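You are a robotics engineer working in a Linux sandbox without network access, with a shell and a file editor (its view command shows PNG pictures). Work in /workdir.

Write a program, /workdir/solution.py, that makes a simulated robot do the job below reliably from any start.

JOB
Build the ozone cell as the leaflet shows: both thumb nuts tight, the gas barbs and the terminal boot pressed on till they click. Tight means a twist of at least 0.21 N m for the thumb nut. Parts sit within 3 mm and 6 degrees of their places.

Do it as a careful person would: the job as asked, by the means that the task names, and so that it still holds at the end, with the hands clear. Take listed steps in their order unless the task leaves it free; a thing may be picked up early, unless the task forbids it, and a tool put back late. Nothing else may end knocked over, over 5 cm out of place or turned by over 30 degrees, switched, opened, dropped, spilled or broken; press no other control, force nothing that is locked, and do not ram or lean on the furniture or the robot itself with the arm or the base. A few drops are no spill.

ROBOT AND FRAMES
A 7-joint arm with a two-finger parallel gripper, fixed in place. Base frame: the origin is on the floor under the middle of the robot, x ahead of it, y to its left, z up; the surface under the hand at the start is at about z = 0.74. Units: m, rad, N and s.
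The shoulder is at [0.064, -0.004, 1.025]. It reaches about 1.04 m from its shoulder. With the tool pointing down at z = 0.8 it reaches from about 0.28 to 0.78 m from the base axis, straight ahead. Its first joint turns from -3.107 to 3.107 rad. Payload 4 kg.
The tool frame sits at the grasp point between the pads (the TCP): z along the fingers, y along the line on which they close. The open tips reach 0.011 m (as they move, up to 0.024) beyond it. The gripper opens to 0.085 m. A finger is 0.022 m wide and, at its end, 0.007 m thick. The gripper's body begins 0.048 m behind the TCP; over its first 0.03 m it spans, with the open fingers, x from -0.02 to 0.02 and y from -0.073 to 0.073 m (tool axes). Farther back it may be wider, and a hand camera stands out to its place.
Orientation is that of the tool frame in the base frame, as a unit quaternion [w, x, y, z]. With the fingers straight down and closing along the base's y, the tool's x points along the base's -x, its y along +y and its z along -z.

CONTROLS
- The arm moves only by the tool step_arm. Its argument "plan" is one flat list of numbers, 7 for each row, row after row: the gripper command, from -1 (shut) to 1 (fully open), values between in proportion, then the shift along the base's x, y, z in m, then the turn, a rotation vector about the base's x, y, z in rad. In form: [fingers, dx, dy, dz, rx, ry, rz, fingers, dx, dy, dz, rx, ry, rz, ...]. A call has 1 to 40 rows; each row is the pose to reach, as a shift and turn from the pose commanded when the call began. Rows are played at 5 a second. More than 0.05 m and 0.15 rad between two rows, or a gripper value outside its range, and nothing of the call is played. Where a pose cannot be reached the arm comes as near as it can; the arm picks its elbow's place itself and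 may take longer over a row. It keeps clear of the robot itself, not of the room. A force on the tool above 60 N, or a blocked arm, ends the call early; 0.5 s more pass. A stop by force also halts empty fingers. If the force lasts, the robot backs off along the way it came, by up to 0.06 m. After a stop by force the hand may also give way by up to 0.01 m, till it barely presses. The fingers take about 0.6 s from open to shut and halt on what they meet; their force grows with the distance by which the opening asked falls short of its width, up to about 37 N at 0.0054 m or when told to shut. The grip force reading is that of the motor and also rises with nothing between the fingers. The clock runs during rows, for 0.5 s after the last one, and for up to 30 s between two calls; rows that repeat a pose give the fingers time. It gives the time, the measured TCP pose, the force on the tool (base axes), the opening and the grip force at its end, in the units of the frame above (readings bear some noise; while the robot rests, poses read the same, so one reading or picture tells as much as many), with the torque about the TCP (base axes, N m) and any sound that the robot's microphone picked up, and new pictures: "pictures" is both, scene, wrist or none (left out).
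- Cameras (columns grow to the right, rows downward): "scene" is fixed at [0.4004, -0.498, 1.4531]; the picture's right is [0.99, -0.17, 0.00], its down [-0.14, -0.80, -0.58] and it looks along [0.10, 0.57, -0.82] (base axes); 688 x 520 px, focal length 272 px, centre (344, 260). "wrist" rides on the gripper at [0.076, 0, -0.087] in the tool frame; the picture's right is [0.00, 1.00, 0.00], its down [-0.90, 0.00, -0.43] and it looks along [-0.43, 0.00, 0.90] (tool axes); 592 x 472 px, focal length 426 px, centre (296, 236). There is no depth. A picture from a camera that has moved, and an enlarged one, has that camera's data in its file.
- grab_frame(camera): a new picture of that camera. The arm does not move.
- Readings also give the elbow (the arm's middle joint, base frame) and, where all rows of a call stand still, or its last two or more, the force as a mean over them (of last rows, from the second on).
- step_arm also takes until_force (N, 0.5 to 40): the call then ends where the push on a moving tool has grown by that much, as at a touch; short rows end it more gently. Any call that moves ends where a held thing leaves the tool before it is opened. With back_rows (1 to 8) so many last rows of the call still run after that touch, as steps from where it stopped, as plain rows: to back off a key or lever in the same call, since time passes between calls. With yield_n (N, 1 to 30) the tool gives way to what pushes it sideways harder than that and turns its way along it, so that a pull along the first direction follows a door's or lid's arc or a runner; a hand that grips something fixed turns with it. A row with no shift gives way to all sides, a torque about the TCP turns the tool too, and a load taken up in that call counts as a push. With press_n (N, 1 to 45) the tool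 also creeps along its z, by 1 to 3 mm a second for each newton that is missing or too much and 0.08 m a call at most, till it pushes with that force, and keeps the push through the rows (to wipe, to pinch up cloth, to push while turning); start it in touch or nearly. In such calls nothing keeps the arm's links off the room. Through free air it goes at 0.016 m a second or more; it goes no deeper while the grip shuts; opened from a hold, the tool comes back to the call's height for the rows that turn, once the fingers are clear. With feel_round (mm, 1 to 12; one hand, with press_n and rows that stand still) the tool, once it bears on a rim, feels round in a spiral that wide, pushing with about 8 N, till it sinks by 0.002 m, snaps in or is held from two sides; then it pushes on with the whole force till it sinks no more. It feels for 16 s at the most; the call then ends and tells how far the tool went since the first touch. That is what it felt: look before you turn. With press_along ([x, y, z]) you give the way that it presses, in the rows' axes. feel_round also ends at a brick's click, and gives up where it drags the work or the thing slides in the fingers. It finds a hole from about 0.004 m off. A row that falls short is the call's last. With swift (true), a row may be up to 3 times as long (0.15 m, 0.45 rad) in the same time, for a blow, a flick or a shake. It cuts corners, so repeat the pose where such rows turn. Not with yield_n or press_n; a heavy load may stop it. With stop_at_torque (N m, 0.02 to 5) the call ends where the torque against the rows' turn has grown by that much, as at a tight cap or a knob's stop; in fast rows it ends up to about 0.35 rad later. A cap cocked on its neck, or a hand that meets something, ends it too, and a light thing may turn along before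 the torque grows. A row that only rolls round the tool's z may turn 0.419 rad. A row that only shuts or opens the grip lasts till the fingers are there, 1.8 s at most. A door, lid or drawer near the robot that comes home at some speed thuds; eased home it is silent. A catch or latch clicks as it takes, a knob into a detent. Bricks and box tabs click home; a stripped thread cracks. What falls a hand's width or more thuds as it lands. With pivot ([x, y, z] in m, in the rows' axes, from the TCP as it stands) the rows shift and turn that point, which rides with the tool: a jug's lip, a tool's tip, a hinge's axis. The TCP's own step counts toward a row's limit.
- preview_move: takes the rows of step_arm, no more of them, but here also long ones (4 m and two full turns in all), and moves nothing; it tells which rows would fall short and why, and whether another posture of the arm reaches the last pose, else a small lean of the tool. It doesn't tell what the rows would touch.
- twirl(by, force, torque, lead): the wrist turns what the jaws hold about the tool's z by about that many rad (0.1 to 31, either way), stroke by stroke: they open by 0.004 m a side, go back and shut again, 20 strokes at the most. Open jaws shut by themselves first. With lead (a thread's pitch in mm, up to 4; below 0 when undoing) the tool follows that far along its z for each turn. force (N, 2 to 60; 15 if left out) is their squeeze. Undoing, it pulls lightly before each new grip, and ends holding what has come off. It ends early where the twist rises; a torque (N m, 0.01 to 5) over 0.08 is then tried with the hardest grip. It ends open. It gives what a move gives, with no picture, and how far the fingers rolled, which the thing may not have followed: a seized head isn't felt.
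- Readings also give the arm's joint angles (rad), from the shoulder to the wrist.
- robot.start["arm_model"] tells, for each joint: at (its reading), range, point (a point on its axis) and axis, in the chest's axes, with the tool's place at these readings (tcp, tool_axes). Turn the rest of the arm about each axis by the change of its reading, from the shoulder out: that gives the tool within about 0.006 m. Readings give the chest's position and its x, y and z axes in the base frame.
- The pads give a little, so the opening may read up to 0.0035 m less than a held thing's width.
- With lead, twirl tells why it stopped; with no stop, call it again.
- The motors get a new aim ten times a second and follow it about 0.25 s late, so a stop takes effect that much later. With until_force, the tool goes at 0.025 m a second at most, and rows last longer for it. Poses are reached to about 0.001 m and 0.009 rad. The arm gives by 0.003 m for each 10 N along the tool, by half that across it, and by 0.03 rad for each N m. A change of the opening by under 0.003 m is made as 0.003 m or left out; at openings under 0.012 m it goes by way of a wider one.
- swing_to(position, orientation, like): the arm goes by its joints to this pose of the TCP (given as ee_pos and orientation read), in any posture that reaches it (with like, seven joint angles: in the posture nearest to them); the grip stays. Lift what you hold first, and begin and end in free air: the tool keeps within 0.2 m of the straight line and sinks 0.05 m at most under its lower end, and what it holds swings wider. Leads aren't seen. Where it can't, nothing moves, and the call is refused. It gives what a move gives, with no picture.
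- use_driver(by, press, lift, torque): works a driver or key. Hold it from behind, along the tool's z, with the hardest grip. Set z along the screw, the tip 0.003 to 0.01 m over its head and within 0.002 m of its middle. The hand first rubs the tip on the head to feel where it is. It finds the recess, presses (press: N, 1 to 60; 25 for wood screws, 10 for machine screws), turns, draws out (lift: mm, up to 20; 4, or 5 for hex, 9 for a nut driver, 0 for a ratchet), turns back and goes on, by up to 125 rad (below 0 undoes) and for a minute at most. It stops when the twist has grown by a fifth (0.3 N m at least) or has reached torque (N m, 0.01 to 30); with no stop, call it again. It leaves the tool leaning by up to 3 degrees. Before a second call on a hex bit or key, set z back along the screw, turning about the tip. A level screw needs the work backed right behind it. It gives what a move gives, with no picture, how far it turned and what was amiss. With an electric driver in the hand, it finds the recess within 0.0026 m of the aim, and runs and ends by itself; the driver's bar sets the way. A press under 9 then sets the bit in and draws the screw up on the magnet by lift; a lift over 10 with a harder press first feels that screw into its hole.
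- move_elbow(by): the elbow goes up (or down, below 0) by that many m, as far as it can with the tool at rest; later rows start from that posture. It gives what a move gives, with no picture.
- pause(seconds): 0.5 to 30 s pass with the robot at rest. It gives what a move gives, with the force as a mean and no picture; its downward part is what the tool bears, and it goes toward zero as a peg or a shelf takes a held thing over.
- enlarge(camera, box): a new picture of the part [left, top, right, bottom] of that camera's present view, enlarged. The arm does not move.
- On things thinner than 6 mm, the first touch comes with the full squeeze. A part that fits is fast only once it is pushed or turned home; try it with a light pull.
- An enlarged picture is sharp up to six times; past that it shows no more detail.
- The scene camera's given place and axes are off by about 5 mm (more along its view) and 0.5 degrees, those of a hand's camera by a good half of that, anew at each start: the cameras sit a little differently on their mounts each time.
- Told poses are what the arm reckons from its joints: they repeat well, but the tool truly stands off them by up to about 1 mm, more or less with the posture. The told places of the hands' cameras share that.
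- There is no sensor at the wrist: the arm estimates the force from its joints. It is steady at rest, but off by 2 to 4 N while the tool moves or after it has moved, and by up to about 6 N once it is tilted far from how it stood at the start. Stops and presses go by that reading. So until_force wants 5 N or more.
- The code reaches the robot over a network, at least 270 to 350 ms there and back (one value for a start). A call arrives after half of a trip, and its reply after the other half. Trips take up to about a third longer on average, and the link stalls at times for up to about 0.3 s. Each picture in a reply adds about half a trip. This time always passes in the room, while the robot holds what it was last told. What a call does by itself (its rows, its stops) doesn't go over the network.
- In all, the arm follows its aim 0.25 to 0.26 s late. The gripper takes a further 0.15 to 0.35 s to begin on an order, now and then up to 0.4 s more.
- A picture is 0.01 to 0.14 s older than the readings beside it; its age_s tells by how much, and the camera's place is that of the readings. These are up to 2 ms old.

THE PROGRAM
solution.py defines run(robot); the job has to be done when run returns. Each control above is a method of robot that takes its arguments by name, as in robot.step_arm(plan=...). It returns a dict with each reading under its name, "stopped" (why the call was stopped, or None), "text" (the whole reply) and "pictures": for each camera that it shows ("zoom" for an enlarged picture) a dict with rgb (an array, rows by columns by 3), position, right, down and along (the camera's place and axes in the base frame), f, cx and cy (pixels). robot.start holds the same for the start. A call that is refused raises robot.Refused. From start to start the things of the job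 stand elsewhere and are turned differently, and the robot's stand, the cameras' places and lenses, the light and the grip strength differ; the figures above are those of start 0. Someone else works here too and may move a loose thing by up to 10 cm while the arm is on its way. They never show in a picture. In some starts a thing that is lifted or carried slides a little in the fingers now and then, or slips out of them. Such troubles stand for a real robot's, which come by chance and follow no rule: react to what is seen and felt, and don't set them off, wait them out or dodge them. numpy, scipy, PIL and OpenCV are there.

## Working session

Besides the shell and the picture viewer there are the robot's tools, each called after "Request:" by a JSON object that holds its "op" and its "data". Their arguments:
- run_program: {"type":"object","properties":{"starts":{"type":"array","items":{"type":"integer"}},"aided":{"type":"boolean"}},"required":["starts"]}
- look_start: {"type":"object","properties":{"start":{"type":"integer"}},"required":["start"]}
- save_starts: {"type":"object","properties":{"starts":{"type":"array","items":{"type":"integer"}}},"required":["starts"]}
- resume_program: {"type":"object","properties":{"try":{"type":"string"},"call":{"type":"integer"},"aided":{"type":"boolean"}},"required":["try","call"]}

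Start 0 reads:
clock: 0.0
ee_pos: [0.3382, 0.3254, 1.0662]
orientation: [0.0, 0.0, 1.0, 0.0]
ft_force: [0.0, 0.0, 0.0]
moment: [0.0, 0.0, 0.0]
gripper_width: 0.0852
grip_force: 0.0
joint angles: [0.822, 0.286, -0.052, 1.454, 0.016, 1.401, 2.267]
elbow: [0.1449, 0.083, 1.4282]
chest position: [0.0001, -0.0001, 1.0248]
chest axes: [[1.0, 0.0, 0.0], [0.0, 1.0, 0.0], [0.0, 0.0, 1.0]]
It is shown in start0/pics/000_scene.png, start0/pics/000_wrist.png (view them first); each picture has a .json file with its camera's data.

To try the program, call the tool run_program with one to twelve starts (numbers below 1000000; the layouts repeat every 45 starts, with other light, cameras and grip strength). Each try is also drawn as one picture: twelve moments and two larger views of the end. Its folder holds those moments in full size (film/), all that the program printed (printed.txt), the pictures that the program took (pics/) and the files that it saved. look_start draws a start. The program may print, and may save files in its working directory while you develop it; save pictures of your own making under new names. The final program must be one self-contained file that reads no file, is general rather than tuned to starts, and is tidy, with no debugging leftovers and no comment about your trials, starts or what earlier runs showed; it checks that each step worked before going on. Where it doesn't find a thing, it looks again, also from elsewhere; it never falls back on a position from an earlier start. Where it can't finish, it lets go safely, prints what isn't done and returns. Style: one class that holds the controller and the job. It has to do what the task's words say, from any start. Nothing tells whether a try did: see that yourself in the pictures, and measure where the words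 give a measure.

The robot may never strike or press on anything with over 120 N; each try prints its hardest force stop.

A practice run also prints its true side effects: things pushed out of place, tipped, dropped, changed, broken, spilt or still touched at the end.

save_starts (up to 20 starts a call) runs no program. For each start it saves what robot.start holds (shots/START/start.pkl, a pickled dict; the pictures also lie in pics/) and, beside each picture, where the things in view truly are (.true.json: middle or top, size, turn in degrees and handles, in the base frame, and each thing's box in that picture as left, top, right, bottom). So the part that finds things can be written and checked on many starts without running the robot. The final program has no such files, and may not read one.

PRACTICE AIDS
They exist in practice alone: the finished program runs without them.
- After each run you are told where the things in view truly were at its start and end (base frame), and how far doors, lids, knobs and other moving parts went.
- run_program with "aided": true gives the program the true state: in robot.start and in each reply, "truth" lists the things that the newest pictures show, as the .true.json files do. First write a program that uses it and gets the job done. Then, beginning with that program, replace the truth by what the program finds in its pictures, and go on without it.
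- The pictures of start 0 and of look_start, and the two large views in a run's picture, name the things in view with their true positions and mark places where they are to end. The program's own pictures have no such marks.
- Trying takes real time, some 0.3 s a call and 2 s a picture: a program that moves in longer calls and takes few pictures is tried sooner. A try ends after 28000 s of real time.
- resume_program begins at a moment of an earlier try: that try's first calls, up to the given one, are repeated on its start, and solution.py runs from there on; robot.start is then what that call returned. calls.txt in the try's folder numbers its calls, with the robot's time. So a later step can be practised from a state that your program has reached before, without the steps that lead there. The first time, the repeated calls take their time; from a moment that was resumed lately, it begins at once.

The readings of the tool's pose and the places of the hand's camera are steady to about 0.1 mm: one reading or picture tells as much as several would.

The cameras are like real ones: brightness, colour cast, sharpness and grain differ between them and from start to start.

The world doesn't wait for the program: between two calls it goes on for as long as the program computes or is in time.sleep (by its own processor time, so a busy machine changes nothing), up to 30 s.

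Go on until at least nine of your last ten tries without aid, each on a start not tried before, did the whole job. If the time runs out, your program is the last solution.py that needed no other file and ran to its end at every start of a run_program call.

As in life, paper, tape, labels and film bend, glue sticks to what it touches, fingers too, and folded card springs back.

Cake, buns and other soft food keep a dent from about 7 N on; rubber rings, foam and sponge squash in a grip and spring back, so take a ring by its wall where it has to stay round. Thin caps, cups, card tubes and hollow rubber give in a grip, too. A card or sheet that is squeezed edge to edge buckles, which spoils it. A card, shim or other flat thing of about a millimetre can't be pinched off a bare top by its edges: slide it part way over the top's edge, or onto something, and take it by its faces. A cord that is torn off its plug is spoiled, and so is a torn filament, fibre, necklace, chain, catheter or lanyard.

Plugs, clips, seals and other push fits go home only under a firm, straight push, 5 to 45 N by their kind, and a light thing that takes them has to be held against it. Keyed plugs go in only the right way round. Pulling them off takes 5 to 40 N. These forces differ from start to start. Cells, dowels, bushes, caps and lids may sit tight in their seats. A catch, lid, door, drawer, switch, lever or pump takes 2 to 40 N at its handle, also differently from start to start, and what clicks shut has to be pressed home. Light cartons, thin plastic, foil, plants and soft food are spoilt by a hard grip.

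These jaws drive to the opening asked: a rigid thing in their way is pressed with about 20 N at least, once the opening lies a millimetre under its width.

```bash
cd /workdir; ls -laR . | head -50; cat start0/pics/*.json; nproc; free -g; python3 -c "import numpy, scipy, cv2, PIL; print(numpy.__version__, scipy.__version__, cv2.__version__, PIL.__version__)"
```

```text
.:
total 16
drwxr-xr-x  4 agent agent 4096 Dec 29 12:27 .
drwxr-xr-x 22 root  root  4096 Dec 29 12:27 ..
drwxr-xr-x  2 agent agent 4096 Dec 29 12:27 pics
drwxr-xr-x  3 agent agent 4096 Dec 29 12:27 start0

./pics:
total 8
drwxr-xr-x 2 agent agent 4096 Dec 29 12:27 .
drwxr-xr-x 4 agent agent 4096 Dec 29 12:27 ..

./start0:
total 12
drwxr-xr-x 3 agent agent 4096 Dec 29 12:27 .
drwxr-xr-x 4 agent agent 4096 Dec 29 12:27 ..
drwxr-xr-x 2 agent agent 4096 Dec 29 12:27 pics

./start0/pics:
total 908
drwxr-xr-x 2 agent agent   4096 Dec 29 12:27 .
drwxr-xr-x 3 agent agent   4096 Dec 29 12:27 ..
-rw-r--r-- 1 agent agent    195 Jan  1  1970 000_scene.json
-rw-r--r-- 1 agent agent 512548 Jan  1  1970 000_scene.png
-rw-r--r-- 1 agent agent    192 Jan  1  1970 000_wrist.json
-rw-r--r-- 1 agent agent 395513 Jan  1  1970 000_wrist.png
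{"position": [0.4004, -0.498, 1.4531], "right": [0.9852, -0.1716, 0.0], "down": [-0.14, -0.8038, -0.5781], "along": [0.0992, 0.5695, -0.816], "f": 271.6, "cx": 344.0, "cy": 260.0, "age_s": 0.025}{"position": [0.263, 0.3255, 1.1537], "right": [-0.0004, 1.0, -0.0003], "down": [0.9028, 0.0005, 0.43], "along": [0.43, -0.0001, -0.9028], "f": 426.3, "cx": 296.0, "cy": 236.0, "age_s": 0.035}2
               total        used        free      shared  buff/cache   available
Mem:               3           0           3           0           0           3
Swap:              0           0           0
2.3.5 1.16.1 4.12.0 12.3.0
```

View /workdir/start0/pics/000_scene.png

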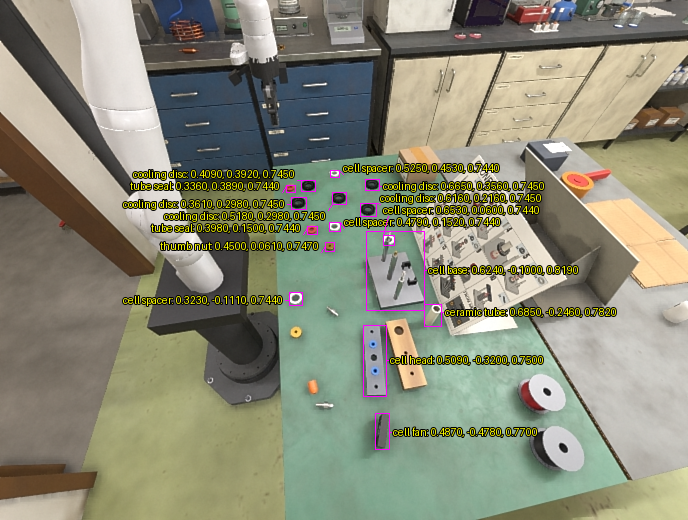

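View /workdir/start0/pics/000_wrist.png

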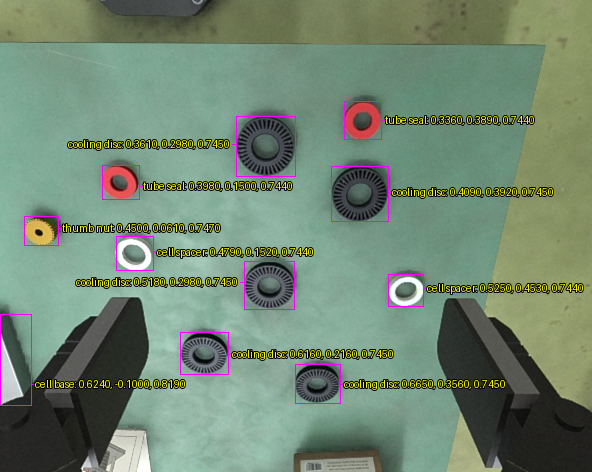

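Request:
{"op": "save_starts", "data": {"starts": [0,1,2,3,4,5,6,7,8,9,10,11,12,13,14,15,16,17,18,19]}}

```text
shots/0: start.pkl, pics/000_scene.true.json, pics/000_wrist.true.json
shots/1: start.pkl, pics/000_scene.true.json, pics/000_wrist.true.json
shots/2: start.pkl, pics/000_scene.true.json, pics/000_wrist.true.json
shots/3: start.pkl, pics/000_scene.true.json, pics/000_wrist.true.json
shots/4: start.pkl, pics/000_scene.true.json, pics/000_wrist.true.json
shots/5: start.pkl, pics/000_scene.true.json, pics/000_wrist.true.json
shots/6: start.pkl, pics/000_scene.true.json, pics/000_wrist.true.json
shots/7: start.pkl, pics/000_scene.true.json, pics/000_wrist.true.json
shots/8: start.pkl, pics/000_scene.true.json, pics/000_wrist.true.json
shots/9: start.pkl, pics/000_scene.true.json, pics/000_wrist.true.json
shots/10: start.pkl, pics/000_scene.true.json, pics/000_wrist.true.json
shots/11: start.pkl, pics/000_scene.true.json, pics/000_wrist.true.json
shots/12: start.pkl, pics/000_scene.true.json, pics/000_wrist.true.json
shots/13: start.pkl, pics/000_scene.true.json, pics/000_wrist.true.json
shots/14: start.pkl, pics/000_scene.true.json, pics/000_wrist.true.json
shots/15: start.pkl, pics/000_scene.true.json, pics/000_wrist.true.json
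shots/16: start.pkl, pics/000_scene.true.json, pics/000_wrist.true.json
shots/17: start.pkl, pics/000_scene.true.json, pics/000_wrist.true.json
shots/18: start.pkl, pics/000_scene.true.json, pics/000_wrist.true.json
shots/19: start.pkl, pics/000_scene.true.json, pics/000_wrist.true.json
```

```bash
cd /workdir; cat > solution.py <<'EOF'
import numpy as np, json, pickle
from PIL import Image
def run(robot):
    print({k:(v if k!='pictures' else None) for k,v in robot.start.items()})
    r = robot.enlarge(camera='scene', box=[410,150,570,340])
    print(r['text'])
    r = robot.enlarge(camera='scene', box=[350,220,450,330])
    r = robot.enlarge(camera='scene', box=[280,290,440,460])
    print(r.keys())
EOF
```

```text
(no output)
```

Request:
{"op": "run_program", "data": {"starts": [0], "aided": true}}

```text
start 0: the program ran to its end; ended at 2 s after 3 calls; force stops 0; side effects: none; picture: runs/002_start0/film.png
truly, at the start (base frame, m): cell base middle [0.624, -0.1, 0.819], turned -90.0 degrees; tube seal middle [0.398, 0.15, 0.744], turned 107.0 degrees; tube seal middle [0.336, 0.389, 0.744], turned -118.0 degrees; ceramic tube middle [0.685, -0.246, 0.782], turned 139.0 degrees; cooling disc middle [0.409, 0.392, 0.745], turned 178.0 degrees; cell spacer middle [0.479, 0.152, 0.744], turned 131.0 degrees; cooling disc middle [0.361, 0.298, 0.745], turned 86.0 degrees; cell spacer middle [0.323, -0.111, 0.744], turned -146.0 degrees; cooling disc middle [0.518, 0.298, 0.745], turned 129.0 degrees; cell spacer middle [0.653, 0.06, 0.744], turned -62.0 degrees; cooling disc middle [0.665, 0.356, 0.745], turned -86.0 degrees; cell spacer middle [0.525, 0.453, 0.744], turned -1.0 degrees; cooling disc middle [0.616, 0.216, 0.745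], turned 106.0 degrees; cell head middle [0.509, -0.32, 0.75], turned -99.0 degrees; cell fan middle [0.487, -0.478, 0.77], turned -114.0 degrees; thumb nut middle [0.45, 0.061, 0.747], turned 22.0 degrees
truly, at the end (base frame, m): cell base middle [0.624, -0.1, 0.819], turned -90.0 degrees; tube seal middle [0.398, 0.15, 0.744], turned 107.0 degrees; tube seal middle [0.336, 0.389, 0.744], turned -118.0 degrees; ceramic tube middle [0.685, -0.246, 0.782], turned 139.0 degrees; cooling disc middle [0.409, 0.392, 0.745], turned 178.0 degrees; cell spacer middle [0.479, 0.152, 0.744], turned 131.0 degrees; cooling disc middle [0.361, 0.298, 0.745], turned 86.0 degrees; cell spacer middle [0.323, -0.111, 0.744], turned -146.0 degrees; cooling disc middle [0.518, 0.298, 0.745], turned 129.0 degrees; cell spacer middle [0.653, 0.06, 0.744], turned -62.0 degrees; cooling disc middle [0.665, 0.356, 0.745], turned -86.0 degrees; cell spacer middle [0.525, 0.453, 0.744], turned -1.0 degrees; cooling disc middle [0.616, 0.216, 0.745], turned 106.0 degrees; cell head middle [0.509, -0.32, 0.75], turned -99.0 degrees; cell fan middle [0.487, -0.478, 0.77], turned -114.0 degrees; thumb nut middle [0.45, 0.061, 0.747], turned 22.0 degrees
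r', 'centre': [0.479, 0.152, 0.744], 'size': [0.038, 0.038, 0.008], 'yaw': 131.0, 'tilt': 0, 'foot_top_z': [0.74, 0.748]}, {'name': 'cooling disc', 'centre': [0.361, 0.298, 0.745], 'size': [0.056, 0.056, 0.01], 'yaw': 86.0, 'tilt': 0, 'foot_top_z': [0.74, 0.75]}, {'name': 'cell spacer', 'centre': [0.323, -0.111, 0.744], 'size': [0.038, 0.038, 0.008], 'yaw': -146.0, 'tilt': 0, 'foot_top_z': [0.74, 0.748]}, {'name': 'cooling disc', 'centre': [0.518, 0.298, 0.745], 'size': [0.056, 0.056, 0.01], 'yaw': 129.0, 'tilt': 0, 'foot_top_z': [0.74, 0.75]}, {'name': 'cell spacer', 'centre': [0.653, 0.06, 0.744], 'size': [0.038, 0.038, 0.008], 'yaw': -62.0, 'tilt': 0, 'foot_top_z': [0.74, 0.748]}, {'name': 'cooling disc', 'centre': [0.665, 0.356, 0.745], 'size': [0.056, 0.056, 0.01], 'yaw': -86.0, 'tilt': 0, 'foot_top_z': [0.74, 0.75]}, {'name': 'cell spacer', 'centre': [0.525, 0.453, 0.744], 'size': [0.038, 0.038, 0.008], 'yaw': -1.0, 'tilt': 0, 'foot_top_z': [0.74, 0.748]}, {'name': 'cooling disc', 'centre': [0.616, 0.216, 0.745], 'size': [0.056, 0.056, 0.01], 'yaw': 106.0, 'tilt': 0, 'foot_top_z': [0.74, 0.75]}, {'name': 'cell head', 'centre': [0.509, -0.32, 0.75], 'size': [0.172, 0.044, 0.021], 'yaw': -99.0, 'tilt': 0, 'foot_top_z': [0.74, 0.761]}, {'name': 'cell fan', 'centre': [0.487, -0.478, 0.77], 'size': [0.06, 0.06, 0.015], 'yaw': -114.0, 'tilt': 90, 'foot_top_z': [0.74, 0.8]}, {'name': 'thumb nut', 'centre': [0.45, 0.061, 0.747], 'size': [0.03, 0.03, 0.014], 'yaw': 22.0, 'tilt': 0, 'foot_top_z': [0.74, 0.754]}], 'pictures': None, 'arm_model': {'at': [0.82275, 0.28693, -0.05184, 1.45334, 0.01501, 1.40202, 2.26683], 'range': [[-3.05433, 3.05433], [-2.19911, 2.19911], [-3.05433, 3.05433], [0.03491, 2.53073], [-3.05433, 3.05433], [-2.04204, 2.04204], [-3.05433, 3.05433]], 'point':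 [[0.06, 0.0, -0.1284], [0.0639, -0.0037, 0.0], [0.1091, 0.0357, 0.2018], [0.1447, 0.0834, 0.4037], [0.2715, 0.2452, 0.3687], [0.3383, 0.3255, 0.3509], [0.3382, 0.3255, 0.1834]], 'axis': [[0.0, 0.0, 1.0], [-0.733, 0.6802, 0.0], [-0.1925, -0.2075, -0.9591], [-0.7659, 0.6428, 0.0147], [-0.6318, -0.7566, 0.1683], [-0.7676, 0.641, -0.0001], [0.0001, 0.0002, 1.0]], 'slides': [False, False, False, False, False, False, False], 'tcp': [0.3382, 0.3255, 0.0413], 'tool_axes': [[-1.0, -0.0003, 0.0001], [-0.0003, 1.0, -0.0002], [-0.0001, -0.0002, -1.0]]}}
2.74 times; it has an f, cx and cy of its own
dict_keys(['stopped', 'text', '3.06 times; it has an f, cx and cy of its own', 'truth', 'pictures'])
```

```bash
cd /workdir; ls -R runs/002_start0; cat runs/002_start0/calls.txt; head -c 1500 runs/002_start0/printed.txt; echo; cat shots/0/pics/000_scene.true.json
```

```text
runs/002_start0:
calls.txt
film
film.png
pics
printed.txt
solution.py

runs/002_start0/film:
00_0s.png
01_0s.png
02_0s.png
03_0s.png
04_0s.png
05_0s.png
06_2s.png
07_2s.png
08_2s.png
09_2s.png
10_2s.png
11_2s.png

runs/002_start0/pics:
000_scene.json
000_scene.png
000_wrist.json
000_wrist.png
001_zoom.json
001_zoom.png
002_zoom.json
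002_zoom.png
003_zoom.json
003_zoom.png
1 0.2 s enlarge
2 0.7 s enlarge
3 1.2 s enlarge
{'stopped': None, 'text': 'clock: 0.0\nee_pos: [0.3382, 0.3254, 1.0662]\norientation: [0.0, 0.0, 1.0, 0.0]\nft_force: [0.0, 0.0, 0.0]\nmoment: [0.0, 0.0, 0.0]\ngripper_width: 0.0852\ngrip_force: 0.0\njoint angles: [0.822, 0.286, -0.052, 1.454, 0.016, 1.401, 2.267]\nelbow: [0.1449, 0.083, 1.4282]\nchest position: [0.0001, -0.0001, 1.0248]\nchest axes: [[1.0, 0.0, 0.0], [0.0, 1.0, 0.0], [0.0, 0.0, 1.0]]', 'clock': 0.0, 'ee_pos': [0.3382, 0.3254, 1.0662], 'orientation': [0.0, 0.0, 1.0, 0.0], 'ft_force': [0.0, 0.0, 0.0], 'moment': [0.0, 0.0, 0.0], 'gripper_width': 0.0852, 'grip_force': 0.0, 'joint angles': [0.822, 0.286, -0.052, 1.454, 0.016, 1.401, 2.267], 'elbow': [0.1449, 0.083, 1.4282], 'chest position': [0.0001, -0.0001, 1.0248], 'chest axes': [[1.0, 0.0, 0.0], [0.0, 1.0, 0.0], [0.0, 0.0, 1.0]], 'truth': [{'name': 'cell base', 'centre': [0.624, -0.1, 0.819], 'size': [0.18, 0.13, 0.158], 'yaw': -90.0, 'tilt': 0, 'foot_top_z': [0.74, 0.898]}, {'name': 'tube seal', 'centre': [0.398, 0.15, 0.744], 'size': [0.034, 0.034, 0.008], 'yaw': 107.0, 'tilt': 0, 'foot_top_z': [0.74, 0.748]}, {'name': 'tube seal', 'centre': [0.336, 0.389, 0.744], 'size': [0.034, 0.034, 0.008], 'yaw': -118.0, 'tilt': 0, 'foot_top_z': [0.74, 0.748]}, {'name': 'ceramic tube', 'centre': [0.685, -0.246, 0.782], 'size': [0.024, 0.024, 0.084], 'yaw': 139.0, 'tilt': 0, 'foot_top_z': [0.74, 0.824]}, {'name': 'cooling disc', 'centre': [0.409, 0.392, 0.745], 'size': [0.056, 0.056, 0.01], 'yaw': 178.0, 'tilt': 0, 'foo
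{"time_s": 0.0, "things": [{"name": "cell base", "centre": [0.624, -0.1, 0.819], "size": [0.18, 0.13, 0.158], "yaw": -90.0, "tilt": 0, "foot_top_z": [0.74, 0.898], "box": [366, 231, 424, 310]}, {"name": "tube seal", "centre": [0.398, 0.15, 0.744], "size": [0.034, 0.034, 0.008], "yaw": 107.0, "tilt": 0, "foot_top_z": [0.74, 0.748], "box": [307, 226, 317, 234]}, {"name": "tube seal", "centre": [0.336, 0.389, 0.744], "size": [0.034, 0.034, 0.008], "yaw": -118.0, "tilt": 0, "foot_top_z": [0.74, 0.748], "box": [286, 185, 295, 192]}, {"name": "ceramic tube", "centre": [0.685, -0.246, 0.782], "size": [0.024, 0.024, 0.084], "yaw": 139.0, "tilt": 0, "foot_top_z": [0.74, 0.824], "box": [424, 304, 441, 326]}, {"name": "cooling disc", "centre": [0.409, 0.392, 0.745], "size": [0.056, 0.056, 0.01], "yaw": 178.0, "tilt": 0, "foot_top_z": [0.74, 0.75], "box": [301, 180, 315, 191]}, {"name": "cell spacer", "centre": [0.479, 0.152, 0.744], "size": [0.038, 0.038, 0.008], "yaw": 131.0, "tilt": 0, "foot_top_z": [0.74, 0.748], "box": [329, 222, 340, 231]}, {"name": "cooling disc", "centre": [0.361, 0.298, 0.745], "size": [0.056, 0.056, 0.01], "yaw": 86.0, "tilt": 0, "foot_top_z": [0.74, 0.75], "box": [291, 197, 306, 209]}, {"name": "cell spacer", "centre": [0.323, -0.111, 0.744], "size": [0.038, 0.038, 0.008], "yaw": -146.0, "tilt": 0, "foot_top_z": [0.74, 0.748], "box": [289, 292, 302, 305]}, {"name": "cooling disc", "centre": [0.518, 0.298, 0.745], "size": [0.056, 0.056, 0.01], "yaw": 129.0, "tilt": 0, "foot_top_z": [0.74, 0.75], "box": [332, 192, 346, 204]}, {"name": "cell spacer", "centre": [0.653, 0.06, 0.744], "size": [0.038, 0.038, 0.008], "yaw": -62.0, "tilt": 0, "foot_top_z": [0.74, 0.748], "box": [383, 235, 394, 245]}, {"name": "cooling disc", "centre": [0.665, 0.356, 0.745], "size":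 [0.056, 0.056, 0.01], "yaw": -86.0, "tilt": 0, "foot_top_z": [0.74, 0.75], "box": [365, 179, 379, 190]}, {"name": "cell spacer", "centre": [0.525, 0.453, 0.744], "size": [0.038, 0.038, 0.008], "yaw": -1.0, "tilt": 0, "foot_top_z": [0.74, 0.748], "box": [330, 170, 339, 177]}, {"name": "cooling disc", "centre": [0.616, 0.216, 0.745], "size": [0.056, 0.056, 0.01], "yaw": 106.0, "tilt": 0, "foot_top_z": [0.74, 0.75], "box": [360, 203, 376, 216]}, {"name": "cell head", "centre": [0.509, -0.32, 0.75], "size": [0.172, 0.044, 0.021], "yaw": -99.0, "tilt": 0, "foot_top_z": [0.74, 0.761], "box": [363, 325, 386, 396]}, {"name": "cell fan", "centre": [0.487, -0.478, 0.77], "size": [0.06, 0.06, 0.015], "yaw": -114.0, "tilt": 90, "foot_top_z": [0.74, 0.8], "box": [375, 413, 389, 449]}, {"name": "thumb nut", "centre": [0.45, 0.061, 0.747], "size": [0.03, 0.03, 0.014], "yaw": 22.0, "tilt": 0, "foot_top_z": [0.74, 0.754], "box": [325, 242, 334, 251]}]}
```

View /workdir/runs/002_start0/pics/001_zoom.png

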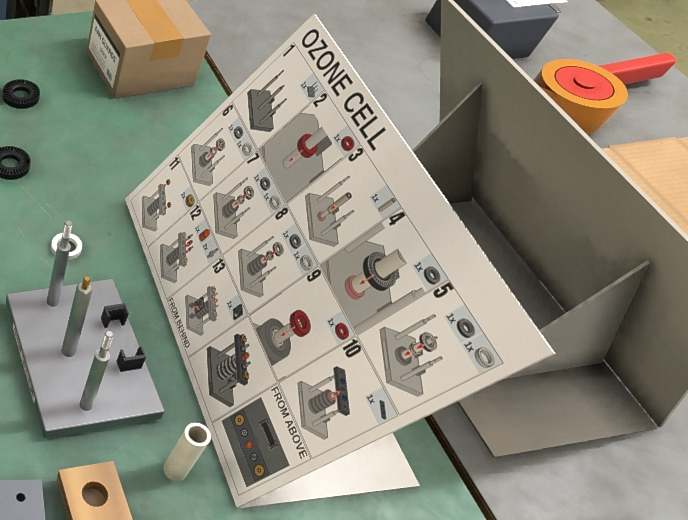

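View /workdir/runs/002_start0/pics/002_zoom.png

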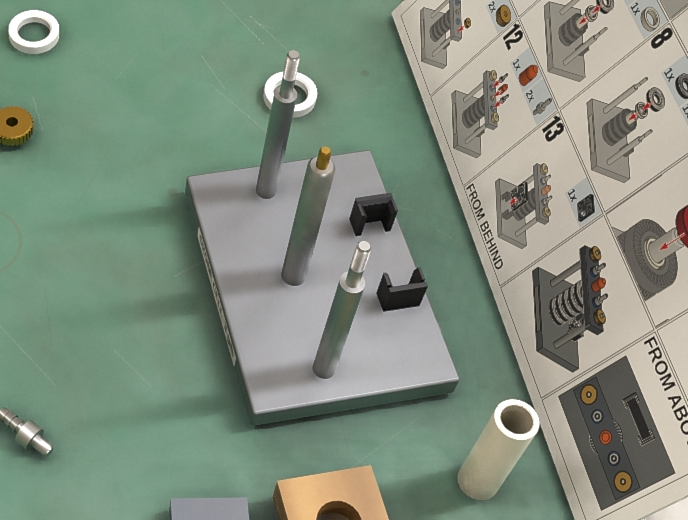

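View /workdir/runs/002_start0/pics/003_zoom.png

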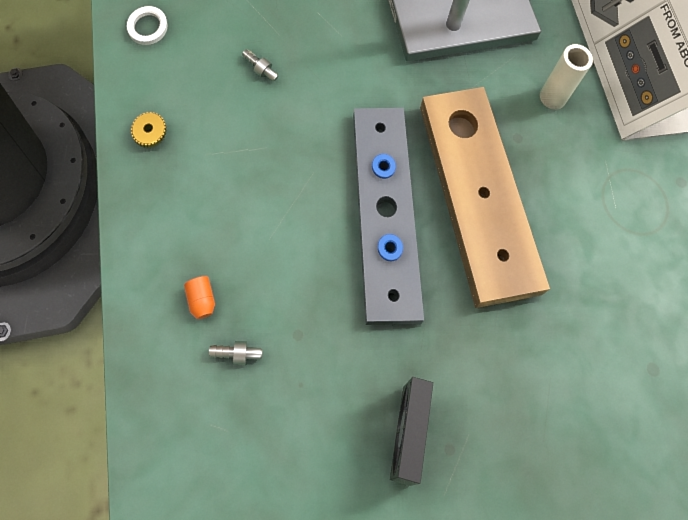

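View /workdir/runs/002_start0/film.png

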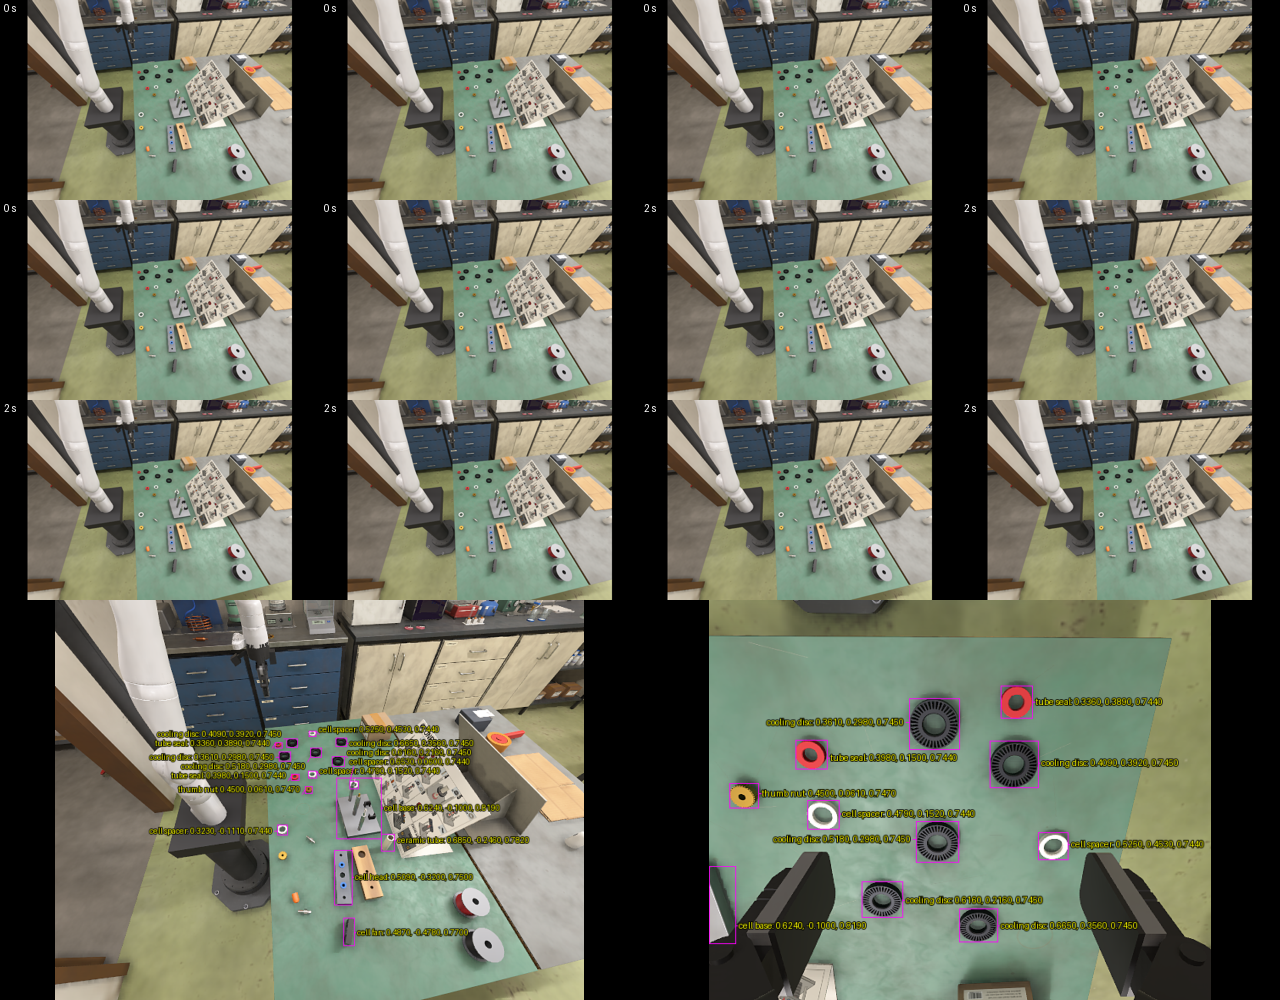

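```bash
cd /workdir; ls shots/0 shots/0/pics; python3 - <<'EOF'
import pickle, numpy as np, json
from PIL import Image
ims=[]
for s in range(20):
    d=pickle.load(open(f'shots/{s}/start.pkl','rb'))
    p=d['pictures']['scene']; w=d['pictures']['wrist']
    t=json.load(open(f'shots/{s}/pics/000_scene.true.json'))['things']
    b=[x for x in t if x['name']=='cell base'][0]
    print(s,d['ee_pos'],d['orientation'],np.round(p['position'],2),np.round(p['along'],2),p['f'],p['rgb'].shape,w['f'],w['rgb'].shape,d['chest position'],b['centre'],b['yaw'],b['size'],len(t), sorted(set(x['name'] for x in t)-{'cell base','tube seal','cooling disc','cell spacer'}))
    ims.append(p['rgb'])
for k in range(0,20,4):
    a=np.vstack([np.hstack(ims[k:k+2]),np.hstack(ims[k+2:k+4])])
    Image.fromarray(a).save(f'/tmp/m{k//4}.png')
EOF
```

```text
shots/0:
pics
start.pkl

shots/0/pics:
000_scene.json
000_scene.png
000_scene.true.json
000_wrist.json
000_wrist.png
000_wrist.true.json
0 [0.3382, 0.3254, 1.0662] [0.0, 0.0, 1.0, 0.0] [ 0.4  -0.5   1.45] [ 0.1   0.57 -0.82] 271.6 (520, 688, 3) 426.3 (472, 592, 3) [0.0001, -0.0001, 1.0248] [0.624, -0.1, 0.819] -90.0 [0.18, 0.13, 0.158] 16 ['cell fan', 'cell head', 'ceramic tube', 'thumb nut']
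1 [0.4335, 0.1538, 1.0439] [0.0, 0.001, 1.0, 0.0] [0.05 0.5  1.29] [ 0.65 -0.43 -0.62] 280.6 (520, 688, 3) 426.3 (472, 592, 3) [0.0001, 0.0, 1.0249] [0.528, -0.104, 0.819] 174.0 [0.18, 0.13, 0.158] 16 ['cell fan', 'cell head', 'ceramic tube', 'thumb nut']
2 [0.3995, 0.1471, 0.9986] [0.0, 0.0, 1.0, 0.0] [ 0.05 -0.65  1.45] [ 0.33  0.61 -0.72] 269.0 (520, 688, 3) 426.3 (472, 592, 3) [-0.0, 0.0001, 1.0248] [0.453, -0.141, 0.819] 178.0 [0.18, 0.13, 0.158] 16 ['cell fan', 'cell head', 'ceramic tube', 'thumb nut']
3 [0.4433, 0.3144, 1.043] [0.0, 0.001, 1.0, 0.0] [ 0.4  -0.64  1.29] [ 0.26  0.78 -0.57] 339.2 (520, 688, 3) 426.3 (472, 592, 3) [-0.0, -0.0, 1.0248] [0.647, 0.175, 0.819] 96.0 [0.18, 0.13, 0.158] 16 ['cell fan', 'cell head', 'ceramic tube', 'thumb nut']
4 [0.4601, 0.2891, 1.0393] [0.0, 0.0, 1.0, 0.0] [ 0.05 -0.5   1.29] [ 0.67  0.57 -0.47] 291.8 (520, 688, 3) 426.3 (472, 592, 3) [0.0002, 0.0001, 1.0248] [0.635, -0.1, 0.819] -90.0 [0.18, 0.13, 0.158] 16 ['cell fan', 'cell head', 'ceramic tube', 'thumb nut']
5 [0.4799, -0.0968, 1.0035] [0.001, 0.0, 1.0, 0.0] [0.22 0.5  1.29] [ 0.51 -0.38 -0.77] 295.7 (520, 688, 3) 426.3 (472, 592, 3) [-0.0001, 0.0002, 1.0248] [0.617, 0.071, 0.819] 20.0 [0.18, 0.13, 0.158] 16 ['cell fan', 'cell head', 'ceramic tube', 'thumb nut']
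6 [0.5031, 0.0116, 1.0239] [0.001, 0.001, 1.0, 0.0] [ 0.05 -0.65  1.29] [ 0.19  0.74 -0.64] 288.1 (520, 688, 3) 426.3 (472, 592, 3) [-0.0002, 0.0, 1.0248] [0.518, 0.043, 0.819] 0.0 [0.18, 0.13, 0.158] 16 ['cell fan', 'cell head', 'ceramic tube', 'thumb nut']
7 [0.4644, 0.1475, 1.0771] [0.001, 0.0, 1.0, 0.0] [0.05 0.5  1.29] [ 0.55 -0.51 -0.66] 304.0 (520, 688, 3) 426.3 (472, 592, 3) [0.0, -0.0001, 1.0247] [0.623, 0.101, 0.819] -75.0 [0.18, 0.13, 0.158] 16 ['cell fan', 'cell head', 'ceramic tube', 'thumb nut']
8 [0.4583, -0.0384, 1.0635] [0.001, 0.001, 1.0, -0.002] [ 0.22 -0.65  1.29] [ 0.21  0.77 -0.61] 340.1 (520, 688, 3) 426.3 (472, 592, 3) [0.0, -0.0, 1.025] [0.601, -0.053, 0.819] 79.0 [0.18, 0.13, 0.158] 16 ['cell fan', 'cell head', 'ceramic tube', 'thumb nut']
9 [0.359, 0.2877, 1.0413] [0.0, 0.001, 1.0, 0.0] [ 0.05 -0.5   1.29] [ 0.63  0.46 -0.63] 288.1 (520, 688, 3) 426.3 (472, 592, 3) [-0.0001, 0.0002, 1.0247] [0.609, -0.012, 0.819] 138.0 [0.18, 0.13, 0.158] 16 ['cell fan', 'cell head', 'ceramic tube', 'thumb nut']
10 [0.4592, -0.0099, 1.0933] [0.0, 0.001, 1.0, 0.0] [ 0.4  -0.65  1.45] [ 0.38  0.52 -0.77] 313.9 (520, 688, 3) 426.3 (472, 592, 3) [-0.0001, 0.0001, 1.0249] [0.541, -0.005, 0.819] -98.0 [0.18, 0.13, 0.158] 16 ['cell fan', 'cell head', 'ceramic tube', 'thumb nut']
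11 [0.456, 0.0601, 1.0345] [0.0, 0.0, 1.0, 0.0] [0.22 0.5  1.29] [ 0.51 -0.21 -0.83] 258.9 (520, 688, 3) 426.3 (472, 592, 3) [0.0002, 0.0001, 1.0249] [0.516, 0.116, 0.819] -10.0 [0.18, 0.13, 0.158] 16 ['cell fan', 'cell head', 'ceramic tube', 'thumb nut']
12 [0.2919, 0.3554, 1.0104] [0.001, -0.001, 1.0, 0.001] [0.4  0.5  1.45] [-0.16 -0.38 -0.91] 259.7 (520, 688, 3) 426.3 (472, 592, 3) [0.0001, 0.0001, 1.0246] [0.581, 0.082, 0.819] -90.0 [0.18, 0.13, 0.158] 16 ['cell fan', 'cell head', 'ceramic tube', 'thumb nut']
13 [0.4204, -0.1865, 1.0693] [0.0, 0.001, 1.0, 0.0] [0.4  0.65 1.29] [ 0.22 -0.71 -0.66] 292.3 (520, 688, 3) 426.3 (472, 592, 3) [-0.0001, -0.0003, 1.0248] [0.539, -0.054, 0.819] 2.0 [0.18, 0.13, 0.158] 16 ['cell fan', 'cell head', 'ceramic tube', 'thumb nut']
14 [0.2189, 0.4188, 0.9995] [0.0, 0.0, 1.0, 0.0] [ 0.22 -0.65  1.45] [ 0.45  0.61 -0.65] 349.9 (520, 688, 3) 426.3 (472, 592, 3) [-0.0, 0.0, 1.0247] [0.539, 0.109, 0.819] -92.0 [0.18, 0.13, 0.158] 16 ['cell fan', 'cell head', 'ceramic tube', 'thumb nut']
15 [0.4937, -0.0055, 0.998] [0.0, 0.0, 1.0, 0.0] [ 0.22 -0.65  1.29] [ 0.54  0.56 -0.63] 296.9 (520, 688, 3) 426.3 (472, 592, 3) [0.0, 0.0001, 1.025] [0.67, -0.065, 0.819] -72.0 [0.18, 0.13, 0.158] 16 ['cell fan', 'cell head', 'ceramic tube', 'thumb nut']
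16 [0.4935, -0.2278, 1.0561] [0.0, 0.0, 1.0, -0.001] [0.05 0.5  1.45] [ 0.54 -0.47 -0.7 ] 356.6 (520, 688, 3) 426.3 (472, 592, 3) [0.0001, 0.0, 1.0248] [0.614, 0.092, 0.819] -91.0 [0.18, 0.13, 0.158] 16 ['cell fan', 'cell head', 'ceramic tube', 'thumb nut']
17 [0.4594, 0.0184, 1.0344] [0.0, 0.001, 1.0, 0.0] [0.22 0.5  1.29] [ 0.36 -0.52 -0.78] 269.7 (520, 688, 3) 426.3 (472, 592, 3) [-0.0002, -0.0, 1.0246] [0.634, 0.011, 0.819] -118.0 [0.18, 0.13, 0.158] 16 ['cell fan', 'cell head', 'ceramic tube', 'thumb nut']
18 [0.4851, 0.2454, 0.9985] [0.0, 0.0, 1.0, 0.0] [ 0.05 -0.65  1.45] [ 0.56  0.61 -0.56] 263.4 (520, 688, 3) 426.3 (472, 592, 3) [-0.0001, -0.0001, 1.0246] [0.643, -0.097, 0.819] 113.0 [0.18, 0.13, 0.158] 16 ['cell fan', 'cell head', 'ceramic tube', 'thumb nut']
19 [0.3348, 0.3149, 1.0575] [0.0, 0.001, 1.0, 0.0] [ 0.06 -0.49  1.29] [ 0.59  0.53 -0.61] 337.5 (520, 688, 3) 426.3 (472, 592, 3) [0.0001, 0.0, 1.0248] [0.579, -0.031, 0.819] -41.0 [0.18, 0.13, 0.158] 16 ['cell fan', 'cell head', 'ceramic tube', 'thumb nut']
```

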